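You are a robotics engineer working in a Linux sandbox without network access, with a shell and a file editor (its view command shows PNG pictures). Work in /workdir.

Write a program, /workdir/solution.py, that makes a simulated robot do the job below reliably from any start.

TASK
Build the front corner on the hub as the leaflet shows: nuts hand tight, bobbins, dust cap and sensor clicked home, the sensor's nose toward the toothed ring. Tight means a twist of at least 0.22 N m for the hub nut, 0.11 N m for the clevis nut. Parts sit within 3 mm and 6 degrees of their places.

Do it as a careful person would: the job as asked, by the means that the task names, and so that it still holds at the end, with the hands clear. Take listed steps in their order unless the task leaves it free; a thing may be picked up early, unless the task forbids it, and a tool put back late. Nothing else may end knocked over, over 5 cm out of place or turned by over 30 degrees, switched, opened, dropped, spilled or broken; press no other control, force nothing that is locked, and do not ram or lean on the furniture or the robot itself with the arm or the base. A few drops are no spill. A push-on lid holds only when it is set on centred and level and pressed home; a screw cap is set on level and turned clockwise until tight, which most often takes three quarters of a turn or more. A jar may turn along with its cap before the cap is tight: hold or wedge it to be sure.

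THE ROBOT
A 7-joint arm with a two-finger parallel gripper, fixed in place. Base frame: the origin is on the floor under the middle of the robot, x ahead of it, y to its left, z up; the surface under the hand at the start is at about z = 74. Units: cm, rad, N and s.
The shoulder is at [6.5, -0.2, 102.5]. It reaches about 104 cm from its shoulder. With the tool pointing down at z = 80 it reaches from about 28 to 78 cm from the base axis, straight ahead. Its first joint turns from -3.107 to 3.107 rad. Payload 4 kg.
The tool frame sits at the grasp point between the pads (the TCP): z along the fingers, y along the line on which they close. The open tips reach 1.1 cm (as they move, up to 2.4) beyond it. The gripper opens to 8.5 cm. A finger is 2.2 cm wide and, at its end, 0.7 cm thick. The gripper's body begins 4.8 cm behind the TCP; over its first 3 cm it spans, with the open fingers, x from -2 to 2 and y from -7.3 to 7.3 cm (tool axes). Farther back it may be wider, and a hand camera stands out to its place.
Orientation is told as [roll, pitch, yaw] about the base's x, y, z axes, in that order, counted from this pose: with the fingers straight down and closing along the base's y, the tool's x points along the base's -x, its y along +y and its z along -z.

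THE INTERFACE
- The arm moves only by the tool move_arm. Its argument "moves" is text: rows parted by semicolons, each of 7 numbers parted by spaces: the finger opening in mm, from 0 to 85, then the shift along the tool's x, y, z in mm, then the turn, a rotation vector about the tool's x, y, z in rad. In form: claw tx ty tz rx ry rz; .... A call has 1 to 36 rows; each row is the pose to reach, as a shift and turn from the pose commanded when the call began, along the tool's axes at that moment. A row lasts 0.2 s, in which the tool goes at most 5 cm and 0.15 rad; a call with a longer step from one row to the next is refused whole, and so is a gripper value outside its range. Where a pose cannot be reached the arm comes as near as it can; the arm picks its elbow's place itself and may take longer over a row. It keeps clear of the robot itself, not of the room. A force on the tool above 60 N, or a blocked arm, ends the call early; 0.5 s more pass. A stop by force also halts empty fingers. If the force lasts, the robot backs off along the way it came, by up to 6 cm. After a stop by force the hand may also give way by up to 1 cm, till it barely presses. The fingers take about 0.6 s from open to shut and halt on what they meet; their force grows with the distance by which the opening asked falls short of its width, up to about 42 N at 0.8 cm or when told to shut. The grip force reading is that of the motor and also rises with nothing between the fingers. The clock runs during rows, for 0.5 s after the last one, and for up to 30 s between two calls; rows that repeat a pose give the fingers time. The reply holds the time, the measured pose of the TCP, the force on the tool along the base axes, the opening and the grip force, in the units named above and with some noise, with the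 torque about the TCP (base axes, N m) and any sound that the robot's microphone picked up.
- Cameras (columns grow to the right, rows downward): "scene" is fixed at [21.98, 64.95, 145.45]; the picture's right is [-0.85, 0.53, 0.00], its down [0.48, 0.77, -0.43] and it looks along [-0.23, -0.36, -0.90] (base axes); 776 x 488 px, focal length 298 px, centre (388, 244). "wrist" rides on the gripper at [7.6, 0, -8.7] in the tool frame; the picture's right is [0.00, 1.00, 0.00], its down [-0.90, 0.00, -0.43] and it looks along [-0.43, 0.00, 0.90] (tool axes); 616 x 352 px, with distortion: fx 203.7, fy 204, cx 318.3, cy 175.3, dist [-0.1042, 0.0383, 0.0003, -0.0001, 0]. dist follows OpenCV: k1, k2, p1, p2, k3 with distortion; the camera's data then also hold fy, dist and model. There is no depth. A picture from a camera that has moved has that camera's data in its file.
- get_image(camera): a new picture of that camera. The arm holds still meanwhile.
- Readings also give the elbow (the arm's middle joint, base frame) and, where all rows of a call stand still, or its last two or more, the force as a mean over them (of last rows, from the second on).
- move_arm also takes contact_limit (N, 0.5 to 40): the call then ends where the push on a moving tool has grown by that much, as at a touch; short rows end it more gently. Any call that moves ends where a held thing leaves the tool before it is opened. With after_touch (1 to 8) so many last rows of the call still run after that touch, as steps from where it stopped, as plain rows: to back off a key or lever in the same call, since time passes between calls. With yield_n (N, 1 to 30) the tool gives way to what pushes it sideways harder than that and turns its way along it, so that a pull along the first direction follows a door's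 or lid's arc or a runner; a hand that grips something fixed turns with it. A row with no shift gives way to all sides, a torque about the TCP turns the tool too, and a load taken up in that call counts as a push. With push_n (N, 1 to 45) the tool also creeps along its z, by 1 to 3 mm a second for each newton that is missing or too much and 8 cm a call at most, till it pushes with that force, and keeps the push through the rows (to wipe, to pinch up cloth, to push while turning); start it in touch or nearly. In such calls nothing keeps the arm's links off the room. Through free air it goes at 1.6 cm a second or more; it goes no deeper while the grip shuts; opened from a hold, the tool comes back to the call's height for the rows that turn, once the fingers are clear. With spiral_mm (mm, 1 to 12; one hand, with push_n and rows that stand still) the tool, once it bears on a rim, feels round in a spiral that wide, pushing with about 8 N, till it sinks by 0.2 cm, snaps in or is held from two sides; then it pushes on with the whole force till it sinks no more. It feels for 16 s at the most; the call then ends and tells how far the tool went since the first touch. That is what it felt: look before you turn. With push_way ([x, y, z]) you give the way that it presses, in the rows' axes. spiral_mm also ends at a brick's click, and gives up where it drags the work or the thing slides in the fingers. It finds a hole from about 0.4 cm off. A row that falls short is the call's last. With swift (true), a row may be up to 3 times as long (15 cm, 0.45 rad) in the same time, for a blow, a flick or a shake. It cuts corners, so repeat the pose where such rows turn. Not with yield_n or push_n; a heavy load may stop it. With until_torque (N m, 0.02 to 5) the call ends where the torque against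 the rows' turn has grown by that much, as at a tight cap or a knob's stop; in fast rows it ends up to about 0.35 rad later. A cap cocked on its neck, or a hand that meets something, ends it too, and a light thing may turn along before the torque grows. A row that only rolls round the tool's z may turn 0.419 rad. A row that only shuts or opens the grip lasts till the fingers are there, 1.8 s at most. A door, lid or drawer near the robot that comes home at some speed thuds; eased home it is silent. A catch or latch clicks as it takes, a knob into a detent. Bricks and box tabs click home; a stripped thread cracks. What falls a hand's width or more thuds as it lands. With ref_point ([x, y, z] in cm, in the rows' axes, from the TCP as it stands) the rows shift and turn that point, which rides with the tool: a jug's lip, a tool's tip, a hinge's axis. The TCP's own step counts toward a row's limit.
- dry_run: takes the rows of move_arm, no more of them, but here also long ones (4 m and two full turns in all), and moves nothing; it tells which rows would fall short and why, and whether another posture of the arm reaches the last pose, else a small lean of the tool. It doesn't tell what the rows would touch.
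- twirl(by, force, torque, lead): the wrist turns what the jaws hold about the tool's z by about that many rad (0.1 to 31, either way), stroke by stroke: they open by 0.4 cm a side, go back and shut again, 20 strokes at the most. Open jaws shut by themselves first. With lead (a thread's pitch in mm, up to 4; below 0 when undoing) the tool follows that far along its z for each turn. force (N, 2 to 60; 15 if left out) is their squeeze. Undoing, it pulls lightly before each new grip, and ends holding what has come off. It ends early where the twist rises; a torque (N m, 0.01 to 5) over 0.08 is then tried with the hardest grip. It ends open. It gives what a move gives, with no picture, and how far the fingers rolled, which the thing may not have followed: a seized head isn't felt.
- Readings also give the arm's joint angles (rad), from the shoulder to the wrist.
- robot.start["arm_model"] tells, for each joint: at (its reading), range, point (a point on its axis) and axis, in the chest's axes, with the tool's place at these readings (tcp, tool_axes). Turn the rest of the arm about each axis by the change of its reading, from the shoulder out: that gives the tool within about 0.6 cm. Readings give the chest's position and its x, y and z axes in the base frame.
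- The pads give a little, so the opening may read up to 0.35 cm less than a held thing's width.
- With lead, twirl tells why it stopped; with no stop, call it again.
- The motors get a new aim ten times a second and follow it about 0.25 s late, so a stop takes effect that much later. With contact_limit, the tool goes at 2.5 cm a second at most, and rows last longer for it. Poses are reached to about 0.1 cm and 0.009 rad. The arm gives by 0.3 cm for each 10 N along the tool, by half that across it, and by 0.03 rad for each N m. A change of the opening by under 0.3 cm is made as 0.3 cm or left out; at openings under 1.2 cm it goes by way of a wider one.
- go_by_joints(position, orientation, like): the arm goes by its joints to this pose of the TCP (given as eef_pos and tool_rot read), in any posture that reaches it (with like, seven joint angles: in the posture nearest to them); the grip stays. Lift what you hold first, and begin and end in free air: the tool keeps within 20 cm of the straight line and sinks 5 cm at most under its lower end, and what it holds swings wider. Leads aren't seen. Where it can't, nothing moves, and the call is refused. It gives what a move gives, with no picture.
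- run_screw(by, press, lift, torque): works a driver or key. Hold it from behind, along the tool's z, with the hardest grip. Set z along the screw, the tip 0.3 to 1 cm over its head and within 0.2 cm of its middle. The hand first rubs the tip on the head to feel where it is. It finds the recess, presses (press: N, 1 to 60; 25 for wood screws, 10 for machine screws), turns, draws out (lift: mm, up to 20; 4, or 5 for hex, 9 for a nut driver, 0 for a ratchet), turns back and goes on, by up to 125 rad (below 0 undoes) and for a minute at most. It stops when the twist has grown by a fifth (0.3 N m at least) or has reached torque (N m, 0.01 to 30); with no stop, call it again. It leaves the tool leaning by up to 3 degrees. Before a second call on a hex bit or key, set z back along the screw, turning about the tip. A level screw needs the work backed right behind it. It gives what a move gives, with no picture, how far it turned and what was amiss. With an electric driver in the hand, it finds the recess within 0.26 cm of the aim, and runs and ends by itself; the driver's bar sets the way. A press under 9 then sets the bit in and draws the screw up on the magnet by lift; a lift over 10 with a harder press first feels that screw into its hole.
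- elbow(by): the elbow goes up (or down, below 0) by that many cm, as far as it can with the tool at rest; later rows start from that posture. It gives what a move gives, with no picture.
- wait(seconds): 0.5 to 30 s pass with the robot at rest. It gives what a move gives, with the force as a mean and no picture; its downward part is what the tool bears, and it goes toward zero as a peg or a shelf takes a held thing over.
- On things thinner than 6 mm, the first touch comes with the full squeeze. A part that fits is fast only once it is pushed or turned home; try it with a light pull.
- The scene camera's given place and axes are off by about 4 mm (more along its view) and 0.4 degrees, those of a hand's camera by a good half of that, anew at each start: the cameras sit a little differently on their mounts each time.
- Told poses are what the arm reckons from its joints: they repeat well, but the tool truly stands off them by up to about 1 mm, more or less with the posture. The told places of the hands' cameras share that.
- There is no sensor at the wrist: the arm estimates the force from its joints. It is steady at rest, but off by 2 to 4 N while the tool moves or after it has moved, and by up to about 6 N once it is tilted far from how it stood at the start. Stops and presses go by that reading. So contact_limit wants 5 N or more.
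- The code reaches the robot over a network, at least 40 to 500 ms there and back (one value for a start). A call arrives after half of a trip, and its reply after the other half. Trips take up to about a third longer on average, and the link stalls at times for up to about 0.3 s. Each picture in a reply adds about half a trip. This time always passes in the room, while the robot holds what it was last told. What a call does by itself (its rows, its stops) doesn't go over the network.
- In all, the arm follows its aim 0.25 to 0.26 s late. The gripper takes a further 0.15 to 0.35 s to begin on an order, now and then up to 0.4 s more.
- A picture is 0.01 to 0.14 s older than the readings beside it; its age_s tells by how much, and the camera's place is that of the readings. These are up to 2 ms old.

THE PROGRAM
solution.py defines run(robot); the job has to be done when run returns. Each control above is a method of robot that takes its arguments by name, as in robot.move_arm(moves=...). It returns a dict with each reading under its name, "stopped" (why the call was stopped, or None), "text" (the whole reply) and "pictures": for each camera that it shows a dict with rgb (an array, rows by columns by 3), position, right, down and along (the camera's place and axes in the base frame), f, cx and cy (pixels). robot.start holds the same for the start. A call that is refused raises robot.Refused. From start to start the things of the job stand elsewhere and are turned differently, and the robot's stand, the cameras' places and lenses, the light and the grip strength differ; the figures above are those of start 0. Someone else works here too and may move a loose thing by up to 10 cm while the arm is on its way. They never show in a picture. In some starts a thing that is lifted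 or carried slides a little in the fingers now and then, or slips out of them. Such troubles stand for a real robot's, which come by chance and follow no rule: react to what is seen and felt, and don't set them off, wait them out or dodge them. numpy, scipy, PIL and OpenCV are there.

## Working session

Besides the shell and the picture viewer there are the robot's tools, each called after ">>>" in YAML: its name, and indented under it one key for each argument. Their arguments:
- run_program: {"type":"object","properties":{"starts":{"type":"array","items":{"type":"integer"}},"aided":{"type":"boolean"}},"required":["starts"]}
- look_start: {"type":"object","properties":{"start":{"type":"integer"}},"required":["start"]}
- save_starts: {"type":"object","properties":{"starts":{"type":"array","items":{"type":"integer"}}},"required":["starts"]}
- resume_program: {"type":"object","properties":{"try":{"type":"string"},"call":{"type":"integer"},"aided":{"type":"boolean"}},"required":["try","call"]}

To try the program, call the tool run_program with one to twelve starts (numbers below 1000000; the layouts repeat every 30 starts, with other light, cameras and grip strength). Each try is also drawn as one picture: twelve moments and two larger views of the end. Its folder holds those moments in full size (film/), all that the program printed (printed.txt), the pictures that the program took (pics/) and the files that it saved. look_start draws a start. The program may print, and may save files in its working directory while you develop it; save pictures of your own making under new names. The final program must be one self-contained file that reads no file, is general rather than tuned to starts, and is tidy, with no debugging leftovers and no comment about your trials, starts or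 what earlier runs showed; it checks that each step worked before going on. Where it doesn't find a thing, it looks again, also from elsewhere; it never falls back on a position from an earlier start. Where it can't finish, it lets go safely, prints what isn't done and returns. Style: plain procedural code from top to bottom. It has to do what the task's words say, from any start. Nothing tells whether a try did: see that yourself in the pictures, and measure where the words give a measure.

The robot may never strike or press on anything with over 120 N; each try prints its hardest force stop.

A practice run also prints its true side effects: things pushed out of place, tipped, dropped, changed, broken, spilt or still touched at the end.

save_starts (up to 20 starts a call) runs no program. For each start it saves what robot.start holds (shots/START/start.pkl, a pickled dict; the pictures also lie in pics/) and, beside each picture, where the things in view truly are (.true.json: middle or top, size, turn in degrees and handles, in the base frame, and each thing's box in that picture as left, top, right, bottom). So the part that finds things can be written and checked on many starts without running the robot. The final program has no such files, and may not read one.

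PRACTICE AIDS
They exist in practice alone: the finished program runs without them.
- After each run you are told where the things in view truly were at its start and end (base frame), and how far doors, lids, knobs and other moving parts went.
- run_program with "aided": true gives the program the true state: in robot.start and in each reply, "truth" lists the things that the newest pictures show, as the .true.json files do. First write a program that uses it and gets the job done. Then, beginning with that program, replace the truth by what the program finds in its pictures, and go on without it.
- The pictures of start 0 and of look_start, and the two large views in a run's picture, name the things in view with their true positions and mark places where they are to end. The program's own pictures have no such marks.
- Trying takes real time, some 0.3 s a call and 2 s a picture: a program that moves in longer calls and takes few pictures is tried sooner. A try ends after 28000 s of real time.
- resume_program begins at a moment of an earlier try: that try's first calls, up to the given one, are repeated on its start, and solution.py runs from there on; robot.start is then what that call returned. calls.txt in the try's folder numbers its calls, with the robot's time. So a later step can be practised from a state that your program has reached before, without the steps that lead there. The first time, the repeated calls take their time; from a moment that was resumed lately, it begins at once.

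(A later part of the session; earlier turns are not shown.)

```bash
cd /workdir && cat src/30_fit.py src/40_motion.py
```

```text
# ---------------------------------------------------------------- measuring in pictures

def project(view, points):
    local = apply(inv(view['camera']), points)
    depth = np.maximum(local[..., 2], 1.0)
    x, y = local[..., 0] / depth, local[..., 1] / depth
    k1, k2, p1, p2, k3 = view['dist']
    r2 = np.minimum(x * x + y * y, 9.0)
    radial = 1 + r2 * (k1 + r2 * (k2 + r2 * k3))
    bent = [x * radial + 2 * p1 * x * y + p2 * (r2 + 2 * x * x), y * radial + p1 * (r2 + 2 * y * y) + 2 * p2 * x * y]
    return np.stack(bent, axis=-1) * view['focal'] + view['centre']


def sample(image, pixels, how=cv2.INTER_LINEAR):
    pixels = np.clip(pixels, -50, 5000).astype(np.float32)
    return cv2.remap(image, pixels[..., 0], pixels[..., 1], how)


def tip_reach(opening):
    """How far the fingertips stand out beyond the TCP; they swing on links of 57 mm."""
    return np.sqrt(57.15 ** 2 - (opening / 2 - 6) ** 2) - 32.6


def clear_of_hand(view, opening):
    """The pixels that neither the fingers nor the picture's border spoil."""
    clear = np.zeros(view['image'].shape[:2], np.uint8)
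    clear[4:-4, 4:-4] = 1
    half, tip = opening / 2, tip_reach(opening)
    pad = [(11.5, half, tip), (11.5, half + 5, tip), (11.5, half + 5, tip - 39), (11.5, half, tip - 39)]
    back = [(9, half + 2, tip), (9, half + 9, tip), (10, half + 16, tip - 36), (10, half + 2, tip - 39)]
    links = [(14, half + 2, tip - 36), (15, half + 32, tip - 42), (20, 75, -55), (19, 6, -58)]
    palm = [(16, 0, -48), (16, 40, -48), (38, 75, -70), (38, 0, -70)]
    for piece in (pad, back, links, palm):
        for side in (-1, 1):
            corners = [(front * x, side * y, z) for x, y, z in piece for front in (-1, 1)]
            hull = cv2.convexHull(np.rint(project(view, apply(view['tool'], corners))).astype(np.int32))
            cv2.fillConvexPoly(clear, hull, 0)
    return cv2.erode(clear, np.ones((3, 3), np.uint8))


def hidden(points, eye, things):
    """Which points one of these bodies hides from the eye."""
    hit = np.zeros(len(points), bool)
    for model, T in things:
        starts = apply(inv(T), points)
        ways = apply(inv(T), eye) - starts
        hit |= pierces(model, starts, ways / norm(ways)[:, None], 1.0, 300)
    return hit


def showing(model, T, view, others=()):
    """The indices of the body's edge points that this view shows."""
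    points = apply(T, model['points'])
    keep = np.flatnonzero(sample(view['clear'], project(view, points)[None], cv2.INTER_NEAREST)[0])
    eye = view['camera'][:3, 3]
    local, normals = model['points'][keep], model['normals'][keep]
    ways = apply(inv(T), eye) - local
    ways /= norm(ways)[:, None]
    starts = local + 0.1 * normals
    behind = pierces(model, starts, -ways, 0.3, 3.0) & ~model['creased'][keep]
    keep = keep[~(pierces(model, starts, ways, 0.3, 4.0) | pierces(model, starts, ways, 4.0, 300) | behind)]
    return keep[~hidden(points[keep], eye, others)]


def edge_offsets(model, T, view, chosen, search):
    """For edge points: how many pixels off the picture's edge lies, how clear it is, and pixels per mm."""
    points = apply(T, model['points'][chosen])
    pixels = project(view, points)
    rates = np.stack([project(view, points + 0.1 * axis) - pixels for axis in np.eye(3)], axis=2) / 0.1
    along = np.einsum('nij,nj->ni', rates, np.cross(UP, model['normals'][chosen]) @ T[:3, :3].T)
    along /= np.maximum(norm(along), 1e-6)[:, None]
    across = np.c_[-along[:, 1], along[:, 0]]
    steps = np.arange(-search - 1.5, search + 1.6, 0.5)
    line = pixels[:, None] + steps[None, :, None] * across[:, None]
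    profile = np.mean([sample(view['image'], line + s * along[:, None], cv2.INTER_CUBIC) for s in (-0.7, 0, 0.7)], 0)
    slope = (profile[:, 4:] + profile[:, 3:-1] - profile[:, 1:-3] - profile[:, :-4]) / 3
    grey = slope.mean(axis=2, keepdims=True)
    slope = norm(grey + 2.0 * (slope - grey))
    left, mid, right = slope[:, :-2], slope[:, 1:-1], slope[:, 2:]
    places = steps[3:-3]
    merit = mid * (mid >= left) * (mid > right) * np.exp(-0.5 * (places / search) ** 2)
    best = np.arange(len(points)), merit.argmax(axis=1)
    bend = np.minimum(left[best] - 2 * mid[best] + right[best], -1e-6)
    offset = places[best[1]] + np.clip(0.25 * (left[best] - right[best]) / bend, -0.5, 0.5)
    clarity = np.clip((mid[best] - 5) / 20, 0, 1) * (merit[best] > 0)
    return points, offset, clarity, np.einsum('ni,nij->nj', across, rates)


def edge_equations(model, T, view, chosen, search, origin):
    """Weighted equations for a twist of the body about origin, and the share of edges that agree."""
    points, offset, clarity, rate = edge_offsets(model, T, view, chosen, search)
    weight = np.sqrt(clarity / (1 + (offset / (0.25 * search)) ** 2)) / max(0.6, 0.15 * search)
    agree = (np.abs(offset) < 0.8) & (clarity > 0.15)
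    return np.c_[rate, np.cross(points - origin, rate)] * weight[:, None], offset * weight, agree


def fit(model, T, views, slack, search=6, others=()):
    """Fits a body's pose to pictures. slack: how far each of the six freedoms may be off.

    Returns the pose and the share of its edges that are found where they should be.
    """
    start, stiffness = T, np.diag(1 / np.maximum(slack, 1e-5) ** 2)
    searches = [s for s in (24, 16, 10, 6, 4, 2.5) if s <= search for _ in range(2)] + [1.5] * 4
    for turn, reach in enumerate(searches):
        if turn in (0, len(searches) - 4):
            chosen = [showing(model, T, view, others) for view in views]
        sets = [edge_equations(model, T, v, c, reach, T[:3, 3]) for v, c in zip(views, chosen) if len(c) > 10]
        if not sets:
            return start, 0.0
        A, b, agree = (np.concatenate(column) for column in zip(*sets))
        T = nudged(T, np.linalg.solve(A.T @ A + stiffness, A.T @ b + stiffness @ twist_between(T, start)))
    return T, agree.mean()


# ---------------------------------------------------------------- moving the arm

SHOULDER = np.array([60.0, 0.0, 1025.0])
WRIST_BEHIND_TCP = 310.0
ARM_SPAN = 718.0
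CARRY = 62.0  # no loose part stands as high
GIVE = 0.55  # mm for each newton
CAMERA_ON_TOOL = pose((75.8, 0, -86.5), (0, -0.4453, 0)) @ flat(yaw=PI / 2)


def hand_at(place, yaw, tilt=0.0):
    """A tool pose with the fingers down, the camera toward yaw, and the fingers tilted that way."""
    return flat(*place, yaw) @ pose(turn=(PI, 0, 0)) @ pose(turn=(0, tilt, 0))


def bearing_of(place):
    return np.arctan2(place[1] - SHOULDER[1], place[0] - SHOULDER[0])


def wrist_turn(T):
    return wrap(yaw_of(T) - bearing_of(T[:3, 3]))


def stretch(T):
    return norm(apply(T, (0, 0, -WRIST_BEHIND_TCP)) - SHOULDER)


def reachable(T):
    return 290 < stretch(T) < ARM_SPAN and abs(wrist_turn(T)) < 2.6


def within_reach(T):
    """The pose, leant toward the robot about the TCP as far as the arm's span demands."""
    while stretch(T) > ARM_SPAN + 2 and lean_of(T) < 1.2:
        T = nudged(T, np.r_[0, 0, 0, 0.004 * heading(bearing_of(T[:3, 3]) - PI / 2)])
    return T


def joint_effects(arm, reply):
    """The twist of the tool for a turn of each joint."""
    link, effects = pose(np.multiply(reply['chest position'], 10)), []
    for axis, point, at, angle in zip(arm['axis'], np.multiply(arm['point'], 10), arm['at'], reply['joint angles']):
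        turned = link[:3, :3] @ axis
        effects.append(np.r_[np.cross(turned, np.multiply(reply['eef_pos'], 10) - apply(link, point)), turned])
        link = link @ pose(point, np.multiply(axis, angle - at)) @ pose(-point)
    return np.transpose(effects)


def note(job, reply):
    """Takes the readings of a reply."""
    turn = Rotation.from_euler('xyz', reply['tool_rot']).as_rotvec()
    job['reckoned'] = pose(np.multiply(reply['eef_pos'], 10), turn) @ pose(turn=(0, PI, 0))
    job['effects'] = joint_effects(job['arm'], reply)
    job['tool'] = job['aim'] = nudged(job['reckoned'], job['effects'] @ job['joint errors'])
    job['opening'], job['reply'] = reply['width'] * 10, reply
    job['clicked'] = job['clicked'] or 'snap' in reply['text']
    log(job, reply)  # DEV
    return reply


def send(job, poses, **options):
    """One call of move_arm through these poses. job['aim'] follows the commanded pose."""
    begin = job['aim']
    rows = [np.r_[job['claw'], twist_between(pose(), inv(begin) @ T)] for T in poses]
    moves = '; '.join(' '.join(f'{value:.5f}' for value in row) for row in rows)
    reply = note(job, job['robot'].move_arm(moves=moves, **options))
    line = poses[-1][:3, 3] - begin[:3, 3]
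    if 'left the tool' in reply['text'] and job['held'] is not None:
        job['held'] = None
        raise Setback(f"the {job['taken']['kind']} slipped out of the fingers")
    if reply['stopped'] and "row's line" in reply['stopped'] and norm(line) > 0.1:
        job['aim'] = shifted(begin, line * (line @ (job['tool'] - begin)[:3, 3]) / (line @ line))
    elif 'push_n' in options:
        job['aim'] = shifted(job['tool'], -GIVE * max(reply['wrist_force'][2], 0) * UP)
    elif not reply['stopped']:
        job['aim'] = poses[-1]
    return reply


def way(begin, end):
    """Closely spaced poses along a straight line; the wrist turns the way that keeps it off its stop."""
    yaws = [bearing_of(T[:3, 3]) + wrist_turn(T) for T in (begin, end)]
    leans = [twist_between(pose(), inv(hand_at(T[:3, 3], yaw_of(T))) @ T)[3:] for T in (begin, end)]
    turn = abs(yaws[1] - yaws[0]) + norm(leans[1] - leans[0])
    count = int(max(norm(end[:3, 3] - begin[:3, 3]) / 12, turn / 0.1)) + 2
    return [hand_at(begin[:3, 3] * (1 - s) + end[:3, 3] * s, yaws[0] * (1 - s) + yaws[1] * s)
            @ pose(turn=leans[0] * (1 - s) + leans[1] * s) for s in np.linspace(0, 1, count)]


def rows_along(path, step):
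    """Poses at most a step apart along a path, with a gentle start and end."""
    gaps = [twist_between(A, B) for A, B in zip(path, path[1:])]
    progress = np.cumsum([0] + [max(norm(gap[:3]) / step, norm(gap[3:]) / 0.135, 1e-6) for gap in gaps])
    count = int(progress[-1] + 0.999)
    paces = np.r_[0.3, 0.7, np.ones(count - 2), 0.7, 0.3] if count > 2 else np.ones(count)
    places = np.interp(np.cumsum(paces) * progress[-1] / max(count, 1), progress, np.arange(len(path))) - 1e-6
    return [nudged(path[int(at)], at % 1 * gaps[int(at)]) for at in places]


def drive(job, rows, goal):
    """Runs these rows through free air. The next move makes up for most of what this one misses by."""
    rows = [within_reach(T) for T in rows + [goal] * 2]
    while rows:
        count = 1
        while count < min(36, len(rows)) and norm(twist_between(job['aim'], rows[count])[3:]) < 2.9:
            count += 1
        if send(job, rows[:count])['stopped']:
            raise Setback('the arm was stopped on its way')
        rows = rows[count:]
    scatter = np.array([0.15, 0.15, 0.15, 0.002, 0.002, 0.002])
    job['aim'] = nudged(job['tool'], np.clip(0.4 * twist_between(job['tool'], job['aim']), -scatter, scatter))


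def move(job, *stations, step=45.0):
    """Straight from one pose to the next."""
    legs = zip((job['aim'],) + stations, stations)
    drive(job, [T for begin, end in legs for T in rows_along(way(begin, end), step)], stations[-1])


def hand_points(opening):
    """Points on the fingers, their links, the palm and the camera, in the tool's frame."""
    half, tip = opening / 2, tip_reach(opening)
    bars = [(11, half, tip), (11, half + 8, tip), (11, half + 10, tip - 12), (11, half + 13, tip - 24),
            (14, half + 16, tip - 38), (14, half + 31, tip - 48), (14, half / 2 + 49, tip / 2 - 60), (14, 67, -72),
            (20, 0, -52), (20, 18, -52), (38, 0, -80), (30, 30, -80), (45, 0, -130)]
    points = [(front * x, side * y, z) for x, y, z in bars for front in (-1, 0, 1) for side in (-1, 1)]
    return np.array(points + [(x, y, -74) for x in (55, 78, 100) for y in range(-44, 45, 22)])


def loose_bodies(job, but=None):
    return [(MODELS[part['kind']], part['pose']) for part in job['loose'] if part is not but]


def obstacles(job, but=None):
    return job['fixtures'] + job['rests'] + loose_bodies(job, but)


def rise_over(things, points):
    """By how much these points must be raised to pass well over the bodies."""
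    rise = 0.0
    for model, T in things:
        if norm(points[:, :2] - T[:2, 3]).min() < 1.5 * model['reach'] + 15:
            x, y, z = apply(inv(T), points).T
            for shape, _, top, _ in model['layers']:
                rise = np.max((top + 14 - z)[shape(x, y) < 14], initial=rise)
    return rise


def travel(job, goal, step=42.0):
    """Up, across as low as the things on the bench allow, and down; the hand turns well in front of the leaflet."""
    points, things = hand_points(max(job['opening'], job['claw'])), obstacles(job)
    if job['held'] is not None:
        rim = MODELS[job['taken']['kind']]['points'][::6]
        points = np.vstack([points, apply(job['held'], rim), apply(job['held'], rim * (1, 1, 0))])
    ends = [shifted(T, max(job['bench'] + CARRY - apply(T, points)[:, 2].min(), 0) * UP) for T in (job['aim'], goal)]
    if norm(twist_between(*ends)[3:]) > 0.7:
        outward = job['hub'][:3, 1]
        ends[1:1] = [shifted(T, min(75 - (T - job['hub'])[:3, 3] @ outward, 0) * outward) for T in ends]
    path = [T for begin, end in zip(ends, ends[1:]) for T in way(begin, end)]
    rises, index = np.array([rise_over(things, apply(T, points)) for T in path]), np.arange(len(path))
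    path = [shifted(T, np.max(rises - 14 * np.maximum(abs(index - k) - 1, 0)) * UP) for k, T in enumerate(path)]
    drive(job, rows_along([job['aim'], path[0]], step / 2) + rows_along(path, step)
          + rows_along([path[-1], goal], step / 2), goal)


def settle(job, goal, point):
    """Brings a point of the tool closely over its goal, each time from above, since the arm sticks on tiny steps."""
    for _ in range(3):
        sag = (job['tool'] - job['aim'])[:3, :3] @ point[:3, 3]
        move(job, shifted(goal, 5 * UP - sag), shifted(goal, -sag), step=6)
        dbg('    miss', twist_between(goal @ point, job['tool'] @ point) * [1, 1, 1, 1e3, 1e3, 1e3])  # DEV
        if norm(((goal - job['tool']) @ point)[:2, 3]) < 0.5:
            return True
    return False


def set_claw(job, opening):
    job['claw'] = np.clip(opening, 0, 85)
    send(job, [job['aim']] * 2)


def lower(job, depth, limit=6):
    """Straight down by so much, or to a touch. Tells whether something was touched."""
    count = int(depth / 10) + 1
    poses = [shifted(job['aim'], -depth * (row + 1) / count * UP) for row in range(count)]
    return bool(send(job, poses, contact_limit=limit)['stopped'])


def as_view(job, picture):
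    told = pose(np.multiply(picture['position'], 10))
    told[:3, :3] = Rotation.from_matrix(np.c_[picture['right'], picture['down'], picture['along']]).as_matrix()
    return dict(told=told, camera=told, image=picture['rgb'].astype(np.float32), opening=job['opening'],
                effects=job['effects'], focal=np.array([picture['f'], picture.get('fy', picture['f'])]),
                centre=np.array([picture['cx'], picture['cy']]) - 0.5, dist=picture.get('dist', np.zeros(5)),
                clear=np.ones(picture['rgb'].shape[:2], np.uint8))


def mounted(job, view):
    """Gives a view of the wrist camera the place that the calibration finds for it."""
    told = shifted(view['told'], -np.median(job['camera shifts'], axis=0))
    view['tool'] = nudged(told @ inv(CAMERA_ON_TOOL), view['effects'] @ job['joint errors'])
    view['camera'] = view['tool'] @ CAMERA_ON_TOOL @ job['mount']
    view['clear'] = clear_of_hand(view, view['opening'])
    return view


def look(job):
    view = as_view(job, job['robot'].get_image(camera='wrist')['pictures']['wrist'])
    job['camera shifts'].append((view['told'] - job['reckoned'] @ CAMERA_ON_TOOL)[:3, 3])
    keep(job, view)  # DEV
    return mounted(job, view)
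```

```bash
cd /workdir && cat src/50_hub.py src/60_find.py src/65_search.py
```

```text
# ---------------------------------------------------------------- finding the hub, calibrating the camera

def ground_grid(centre, half, cell):
    x, y = np.meshgrid(*[np.arange(-half, half + cell / 2, cell)] * 2)
    return np.stack([x, y, 0 * x], axis=-1) + centre


def from_above(view, grid):
    """The picture laid onto a level grid of points, and where it covers that grid."""
    pixels = project(view, grid)
    return sample(view['image'], pixels), sample(view['clear'], pixels, cv2.INTER_NEAREST) > 0


def spot_hub(view, bench):
    """The rough pose of the hub, from its blue plate and the golden carrier off that plate's middle."""
    grid = ground_grid(SHOULDER * (1, 1, 0) + (bench + 8) * UP, 900, 2)
    image, seen = from_above(view, grid)
    red, green, blue = np.moveaxis(image, 2, 0)
    mask = cv2.morphologyEx(((blue > 1.3 * red + 5) & (green > red) & seen).astype(np.uint8), cv2.MORPH_OPEN,
                            np.ones((3, 3), np.uint8))
    mask = cv2.morphologyEx(mask, cv2.MORPH_CLOSE, np.ones((5, 5), np.uint8))
    for loop in sorted(cv2.findContours(mask, cv2.RETR_EXTERNAL, cv2.CHAIN_APPROX_SIMPLE)[0],
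                       key=cv2.contourArea, reverse=True):
        middle, (length, width), angle = cv2.minAreaRect(loop)
        if length < width:
            length, width, angle = width, length, angle + 90
        if 95 < length < 135 and 70 < width < 100:
            plate = flat(*(grid[0, 0, :2] + 2 * np.array(middle)), bench, np.radians(angle))
            ends = [plate @ flat(yaw=turn) @ flat(-14) for turn in (0, PI)]
            rim = [50 * heading(a) + 45 * UP for a in np.arange(0, 2 * PI, 0.1)]
            return max(ends, key=lambda T: np.mean(from_above(view, apply(T, rim)[None])[0] @ (1, 0, -1) > 0))
    return None


def overhead(place, yaw, height, tilt=0.0):
    """The tool pose that has the camera this high straight over a place."""
    T = hand_at(place, yaw, tilt)
    return shifted(T, place + height * UP - (T @ CAMERA_ON_TOOL)[:3, 3])


def take_posture(job, T):
    """To this pose with the elbow up and the wrist in the middle of its range."""
    angles = Rotation.from_matrix((T @ pose(turn=(0, PI, 0)))[:3, :3]).as_euler('xyz')
    try:
        note(job, job['robot'].go_by_joints(position=(T[:3, 3] / 10).tolist(), orientation=angles.tolist(),
                                            like=[float(bearing_of(T[:3, 3])), 0.3, 0, 1.5, 0, 1.3, 0]))
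    except job['robot'].Refused:
        move(job, T)


def find_hub(job):
    """Brings the camera over the hub. Returns the hub's rough pose and that view."""
    bench = 740.0
    hints = [spot_hub(as_view(job, picture), bench) for picture in job['robot'].start['pictures'].values()]
    places = [T[:3, 3] for T in hints if T is not None]
    places += [SHOULDER * (1, 1, 0) + 520 * heading(a) + bench * UP for a in (0.8, 0, -0.8, -1.6, 1.6)]
    for place in places:
        out = bearing_of(place)
        take_posture(job, overhead(place - 40 * heading(out), out, 400, 0.35))
        view = look(job)
        hub = spot_hub(view, bench)
        if hub is not None:
            hub, agreement = fit(HUB, hub, [view], (10, 10, 10, 0, 0, 0.1), search=6)
            if agreement > 0.6:
                return hub, view
    raise Setback('the hub was not found')


def circle_hub(job):
    """Finds the hub and looks at it from several sides."""
    job['hub'], view = find_hub(job)
    views = [view]
    place, out = job['hub'][:3, 3], bearing_of(job['hub'][:3, 3])
    for turn, aside, height, tilt in ((-1.7, 15, 265, 0), (1.7, 15, 265, 0), (0, -70, 290, 0.55), (0, 25, 265, 0)):
        move(job, overhead(place + aside * heading(out + turn), out + turn, height, tilt))
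        views.append(look(job))
    return views


def calibrate(job, views):
    """From views of the hub: its pose, how the camera sits on its mount and what the joints misread."""
    hub = job['hub']
    stiffness = 1 / np.array([20, 20, 20, 1e-5, 1e-5, 0.1, 3, 3, 8, 0.006, 0.006, 0.006] + [0.002] * 7) ** 2
    arm_slack = np.diag(np.array([0.12, 0.12, 0.12, 0.0004, 0.0004, 0.0003]) ** 2)
    for search in (10, 10, 6, 6, 4, 4, 2.5, 2.5, 1.5, 1.5, 1.5):
        H, agreement = np.diag(stiffness), []
        g = -stiffness * np.r_[np.zeros(6), twist_between(pose(), job['mount']), job['joint errors']]
        for view in views:
            camera = mounted(job, view)['camera']
            chosen = showing(HUB, hub, view)
            if len(chosen) < 200:
                continue
            A, b, agree = edge_equations(HUB, hub, view, chosen, search, camera[:3, 3])
            shares = np.c_[lever(hub, camera), -np.kron(np.eye(2), camera[:3, :3]),
                           -lever(view['tool'], camera) @ view['effects']]
            eased = shares.T @ np.linalg.inv(np.eye(6) + A.T @ A @ arm_slack) @ A.T
            H, g = H + eased @ A @ shares, g + eased @ b
            agreement.append(agree.mean())
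        change = np.linalg.solve(H, g)
        hub, job['mount'] = nudged(hub, change[:6]), job['mount'] @ pose(change[6:9], change[9:12])
        job['joint errors'] = job['joint errors'] + change[12:]
    dbg('hub', hub[:3, 3], np.degrees(yaw_of(hub)).round(2), 'mount', twist_between(pose(), job['mount']) * [1, 1, 1, 1e3, 1e3, 1e3], job['joint errors'] * 1e3, np.array(agreement))  # DEV
    if np.mean(agreement) < 0.7:
        raise Setback('the hub could not be measured')
    job['hub'], job['bench'] = hub, hub[2, 3]
    for view in views:
        mounted(job, view)
    note(job, job['reply'])
    CALLS[0] -= 1  # DEV



# ---------------------------------------------------------------- finding the parts

def tints(view):
    """Lightness, redness and blueness of each pixel, against the wood in that picture."""
    if 'tints' not in view:
        red, green, blue = np.moveaxis(np.log(view['image'] + 10), 2, 0)
        values = np.stack([green, red - green, blue - green], axis=-1)
        wood = (view['clear'] > 0) & (abs(red - green - 0.27) < 0.17) & (abs(green - blue - 0.33) < 0.17)
        view['tints'] = values - (np.median(values[wood], axis=0) if wood.any() else np.float32((5, 0.2, -0.3)))
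    return view['tints']


def coloured(view, colour, points):
    """How much the picture shows this colour at a grid of points, from 0 to 1."""
    pixels = project(view, points)
    margin = np.min(COLOURS[colour](*np.moveaxis(sample(tints(view), pixels), 2, 0)), axis=0)
    return np.clip(0.5 + margin / 0.15, 0, 1) * sample(view['clear'], pixels, cv2.INTER_NEAREST)


def stencil(shape, reach, cell, yaw):
    """A filter that answers to a patch of this shape with nothing like it right around."""
    half = cell * np.ceil((reach + 8) / cell)
    x, y, _ = np.moveaxis(apply(flat(yaw=-yaw), ground_grid(0, half, cell)), 2, 0)
    distance = shape(x, y)
    face, band = distance < 0, (distance > 1.5) & (distance < 6 + cell)
    return (face / face.sum() - band / band.sum()).astype(np.float32)


def covered(things, points, margin):
    """Which points lie over or under one of these bodies."""
    hit = np.zeros(points.shape[:-1], bool)
    for model, T in things:
        near = norm(points[..., :2] - T[:2, 3]) < 1.42 * model['reach'] + margin
        local = apply(inv(T), points[near])
        hit[near] |= np.any([inside(model, layer, local, margin) for layer in range(len(model['layers']))], axis=0)
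    return hit


def solid(things, points):
    """Which points lie within one of these bodies."""
    hit = np.zeros(len(points), bool)
    for model, T in things:
        local = apply(inv(T), points)
        for layer, (_, bottom, top, _) in enumerate(model['layers']):
            hit |= inside(model, layer, local) & (bottom < local[:, 2]) & (local[:, 2] < top)
    return hit


def spot(kind, view, centre, half, taken, most):
    """Likely poses of a part whose underside lies level with the centre of a square, each with a score."""
    model, (_, repeats, _, colours) = MODELS[kind], KINDS[kind]
    reach = model['reach']
    cell = np.clip(reach / 45, 1.0, 5.0)
    grid = ground_grid(centre, half + reach, cell)
    maps = [coloured(view, colour, grid + layer[2] * UP) for colour, layer in zip(colours[:2], model['layers'])]
    yaws = np.arange(0, 2 * PI / repeats, min(2.5 * cell / reach, 1.6 / repeats)) if repeats else [0.0]
    scores = np.array([sum(weight * cv2.filter2D(image, -1, stencil(layer[0], reach, cell, yaw), borderType=0)
                           for weight, image, layer in zip((1, 0.4), maps, model['layers'])) for yaw in yaws])
    halo = np.maximum(stencil(ring(reach + 8, reach), reach, cell, 0), 0)
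    best = scores.max(axis=0) * np.minimum(cv2.filter2D(coloured(view, 'wood', grid), -1, halo) / 0.8, 1)
    sight = grid - view['camera'][:3, 3]
    best[covered(taken, grid, 6) | covered(taken, grid - sight / sight[..., 2:] * model['layers'][0][2], 6)] = 0
    found = []
    while len(found) < most and best.max() > 0.2:
        at = np.unravel_index(best.argmax(), best.shape)
        found.append((best[at], flat(*grid[at], yaws[scores[:, at[0], at[1]].argmax()])))
        best[norm(grid - grid[at]) < 1.2 * reach] = 0
    return found


def sightings(kind, view, centre, half, taken):
    """Parts of this kind in a view, fitted to their edges; the surest comes first."""
    found = []
    for score, T in spot(kind, view, centre, half, taken, KINDS[kind][0] + 2):
        T, agreement = fit(MODELS[kind], T, [view], (5, 5, 0.5, 0, 0, 0.2), search=4)
        found.append((score * agreement, T))
    return sorted(found, key=lambda sighting: -sighting[0])


def spot_leaflet(job, views):
    """Where the leaflet stands: the wide stretch behind the hub at which the wood gives way to paper."""
    grid = ground_grid(apply(job['hub'], (80, 280, 0)), 420, 4)
    paper = np.max([coloured(view, 'grey', grid) for view in views], axis=0)
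    wood = np.max([coloured(view, 'wood', grid) for view in views], axis=0)
    best = 0.4, None
    for yaw in yaw_of(job['hub']) + np.arange(-0.7, 0.71, 0.025):
        x, y, _ = np.moveaxis(apply(flat(yaw=-yaw), ground_grid(0, 240, 4)), 2, 0)
        sheet, before = box(-210, 210, 0, 16)(x, y) < 0, box(-230, 230, -16, 16)(x, y) < 0
        before &= ~sheet
        score = cv2.filter2D(paper - wood, -1, sheet / sheet.sum() - before / before.sum(), borderType=0) / 2
        if score.max() > best[0]:
            best = score.max(), flat(*grid[np.unravel_index(score.argmax(), score.shape)], yaw)
    return [] if best[1] is None else [(LEAFLET, best[1])]


def rest_under(kind, T, view):
    """The rest that a part is laid out on. The disc's rails show through its hole."""
    turns = [T @ flat(yaw=k * PI / 3) for k in range(3 if kind == 'brake disc' else 1)]
    return RESTS[kind], max(turns, key=lambda turned: len(turns) > 1 and fit(
        RESTS[kind], turned, [view], (1, 1, 0, 0, 0, 0.02), 2.5, [(MODELS[kind], T)])[1])


def listed(parts, kind, T):
    """How often a part of this kind stands in a list at this place."""
    return sum(part['kind'] == kind and norm((part['pose'] - T)[:2, 3]) < MODELS[kind]['reach'] for part in parts)


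def take_stock(job, views):
    """Lists in job['loose'] the parts that are still to be fitted, as these views show them."""
    job['loose'] = []
    for kind in KINDS:
        count = sum(step['kind'] == kind for step in job['to do'])
        taken = job['fixtures'] + loose_bodies(job)
        found = []
        for view in views if count else []:
            below = view['camera'][:3, 3] * (1, 1, 0) + (job['bench'] + KINDS[kind][2]) * UP
            found += [(score, T, view) for score, T in sightings(kind, view, below, 200, taken)]
        dbg(kind, [(round(s, 2), *apply(inv(job['hub']), T[:3, 3])[:2].astype(int).tolist()) for s, T, _ in sorted(found, key=lambda x: -x[0])][:8])  # DEV
        for score, T, view in sorted(found, key=lambda seen: (listed(job['mistaken'], kind, seen[1]), -seen[0])):
            if count and score > 0.15 and not listed(job['loose'], kind, T):
                job['loose'].append(dict(kind=kind, pose=T))
                count -= 1
                if kind in RESTS and not job['surveys']:
                    job['rests'].append(rest_under(kind, T, view))
    job['surveys'] += 1


def survey(job):
    """Pictures of the whole bench around the hub, each time from somewhat different places."""
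    views = []
    shift = (0, 70, -70)[job['surveys'] % 3]
    near = [(along, -110, 290, 0.15) for along in (-280, 50, 380)]
    far = [(along, 80, 330, 0.45) for along in (380, 50, -280)]
    for along, outward, height, tilt in near + far:
        place = apply(job['hub'], (along + shift, outward, 0))
        (move if views else travel)(job, overhead(place, yaw_of(job['hub']) + PI / 2, height, tilt))
        views.append(look(job))
    return views

# ---------------------------------------------------------------- finding a part that has fallen or been moved

def look_around(job, place, size):
    """Pictures of a place from three sides."""
    job['claw'], views = 85, []
    out, height = bearing_of(place), 150 + 1.2 * size
    for back, aside in ((0.2, 0.65), (0.5, 0), (0.2, -0.65)):
        T = hand_at(place + (height - 86) * UP + height * (aside * heading(out + PI / 2) - back * heading(out)), out)
        travel(job, shifted(T, rise_over(obstacles(job), apply(T, hand_points(85))) * UP))
        views.append(look(job))
    return views


def accounted_for(things, colour, points, eye):
    """Which lines of sight, from the eye to these points, meet a body that has this colour."""
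    alike = [MODELS[kind] for kind in KINDS if colour in KINDS[kind][3]]
    return hidden(points, eye, [thing for thing in things if any(thing[0] is model for model in alike)])


def patches(job, kind, view, things):
    """The places at which a view shows a patch of the part's colour and size, apart from these things."""
    colour, size = KINDS[kind][3][:2][-1], 6 if kind == 'sensor' else MODELS[kind]['reach']
    eye = view['camera'][:3, 3]
    grid = ground_grid(eye * (1, 1, 0) + job['bench'] * UP, 1.4 * (eye[2] - job['bench']), 2)
    mask = coloured(view, colour, grid) > 0.5
    known = np.zeros(mask.shape, np.uint8)
    known[mask] = accounted_for(things, colour, grid[mask], eye)
    mask = cv2.medianBlur((mask > cv2.dilate(known, np.ones((5, 5), np.uint8))).astype(np.uint8), 3)
    for loop in cv2.findContours(mask, cv2.RETR_EXTERNAL, cv2.CHAIN_APPROX_SIMPLE)[0]:
        middle, radius = cv2.minEnclosingCircle(loop)
        if 0.4 * size < 2 * radius < 3 * size:
            foot = grid[0, 0] + 2 * np.r_[middle, 0]
            sight = eye + (foot - eye) * np.arange(60, eye[2] - foot[2] - 6, 2)[:, None] / (eye[2] - foot[2])
            place = sight[np.argmax(np.r_[solid(things, sight - 7 * UP)[:-1], True])]
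            halo = np.array([[foot + (2 * radius + 12) * heading(a) for a in np.arange(0, 2 * PI, 0.2)]])
            leaflet = [thing for thing in things if thing[0] is LEAFLET]
            on_bench = (coloured(view, 'wood', halo)[0] > 0.5) | hidden(halo[0], eye, things)
            if (2 * radius * norm(place - eye) / norm(foot - eye) < 1.5 * size
                    and np.mean(on_bench & ~hidden(halo[0], eye, leaflet)) > 0.55):
                yield place, cv2.contourArea(cv2.convexHull(loop)) / (PI * radius ** 2)


def likely_places(job, kind, views, things):
    """Where the part may lie. Full patches that several views show near where it was lost come first."""
    found = [patch for view in views for patch in patches(job, kind, view, things)]
    apart, places = MODELS[kind]['reach'] + 12, []

    def merit(patch):
        support = sum(fullness for place, fullness in found if norm(place - patch[0]) < apart)
        return min(support, 2) + patch[1] - norm((patch[0] - job['lost at'])[:2]) / 150

    for place, _ in sorted(found, key=merit, reverse=True):
        if all(norm(place - other) > apart for other in places):
            places.append(place)
    return places


def colour_match(model, T, evidence):
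    """How much of a body's outline in the pictures has its colours, less how much has not; and the sum."""
    balance = area = 0.0
    for points, ways, shades in evidence:
        starts, ways = apply(inv(T), points), ways @ T[:3, :3]
        hits = np.array([pierces(model, starts, ways, -300, 300, [layer]) for layer in range(len(shades))])
        shown = np.where(hits, shades, -1).max(axis=0)[hits.any(axis=0)]
        balance, area = balance + shown.sum(), area + np.abs(shown).sum()
    return balance, area


def climb(model, T, evidence, steps, freedoms):
    """Shifts and turns a body about its middle, in ever finer steps, for as long as it matches better."""
    middle, best = flat(z=model['height'] / 2), colour_match(model, T, evidence)[0]
    units = np.diag([1, 1, 1] + [1.5 / model['reach']] * 3)[:freedoms]
    for step in steps:
        before = -np.inf
        while best > before:
            before = best
            for twist in step * np.r_[units, -units]:
                moved = nudged(T @ middle, twist) @ inv(middle)
                best, T = max((best, T), (colour_match(model, moved, evidence)[0], moved), key=lambda trial: trial[0])
    return best, T


def match_outline(kind, views, place, things):
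    """The pose, any way up, in which a part best fills the patches of its colours near a place, and how well."""
    model, (_, repeats, _, colours) = MODELS[kind], KINDS[kind]
    cell, middle = max(1.0, model['reach'] / 24), flat(z=model['height'] / 2)
    grid = ground_grid(place, 1.3 * model['reach'] + 20, cell)
    points, evidence = grid.reshape(-1, 3), []
    for view in views:
        eye = view['camera'][:3, 3]
        ways = (eye - points) / norm(eye - points)[:, None]
        free = from_above(view, grid)[1].ravel() & ~hidden(points + 8 * ways, eye, things)
        evidence.append((points, ways, [(2 * coloured(view, colour, grid).ravel() - 1) * free
                                        * ~accounted_for(things, colour, points - 30 * ways, eye) for colour in colours]))
    turns = [flat(yaw=yaw) for yaw in np.arange(0, 2 * PI / (repeats or 24), PI / 6)]
    if kind in ROUND:
        turns += [turn @ pose(turn=(0, PI, 0)) for turn in turns]
        turns += [flat(yaw=yaw) @ pose(turn=(0, 1.4, 0)) @ flat(yaw=spin) for yaw in np.arange(0, 2 * PI, PI / 6)
                  for spin in ((-PI / 2, 0, PI / 2) if repeats == 1 else (0,))]
    guesses = [pose(place) @ turn @ inv(middle) for turn in turns]
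    for steps, freedoms, kept in (((5, 2), 3, 8), ((3, 1.5), 6, 2), ((0.8, 0.4), 6, 1)):
        trials = [climb(model, T, evidence, cell * np.array(steps), freedoms) for T in guesses]
        guesses = [T for _, T in sorted(trials, key=lambda trial: -trial[0])[:kept]]
    balance, area = colour_match(model, guesses[0], evidence)
    return guesses[0], balance / max(area, 150)


def hollow_side_up(views, T):
    """Whether the dust cap shows its dark inside."""
    circles = [[r * heading(a) + 12 * UP for a in np.arange(0, 2 * PI, 0.2)] for r in (9, 14.2)]
    inner, rim = np.mean([sample(tints(view), project(view, apply(T, circles)))[..., 0] for view in views], axis=(0, 2))
    dbg('      hollow', inner - rim)  # DEV
    return inner < rim - 0.12


def examine(job, kind, views, place):
    """The pose of the part that these views show near a place, or None."""
    model, things, repeats = MODELS[kind], obstacles(job), KINDS[kind][1]
    turned_over = flat(z=model['height']) @ pose(turn=(PI, 0, 0))
    T, match = match_outline(kind, views, place, things)
    if T[2, 2] < -0.5 and kind not in ('bobbin', 'sensor'):
        T = T @ turned_over
    if standing(T):
        spins = np.linspace(0, 2 * PI / repeats, 12 if kind == 'brake disc' else 3, False) if repeats > 2 else (0,)
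        guesses = [start @ flat(yaw=spin) for start in (T, flat(*T[:3, 3], yaw_of(T))) for spin in spins]
        T, agreement = max((fit(model, guess, views, (4, 4, 4, 0.1, 0.1, 0.1), 4, things) for guess in guesses),
                           key=lambda result: result[1])
        dbg('      edges', round(agreement, 2))  # DEV
        match = (match + 3 * agreement - 1.5) / 2
        if lean_of(T) < 1.8 / model['reach']:
            T = flat(*(apply(T, model['height'] * UP) - model['height'] * UP), yaw_of(T))
        if kind == 'dust cap' and hollow_side_up(views, T):
            T = T @ turned_over
    else:
        seen, agreement = fit(model, T, views, (1.5, 1.5, 1.5, 0.15, 0.15, 0.15), 2.5, things)
        dbg('      edges', round(agreement, 2), (inv(job['hub']) @ T)[:3, 2])  # DEV
        T = seen if agreement > 0.8 else T
    dbg('NOTE examine', kind, round(match, 2), apply(inv(job['hub']), place).round(), apply(inv(job['hub']) @ T, (0, 0, model['height'] / 2)).round(1), (inv(job['hub']) @ T)[:3, 2])  # DEV
    for view in views: view['fits'].append((kind, T))  # DEV
    return T if match > 0.55 and apply(T, (0, 0, model['height'] / 2))[2] > job['bench'] - 3 else None
```

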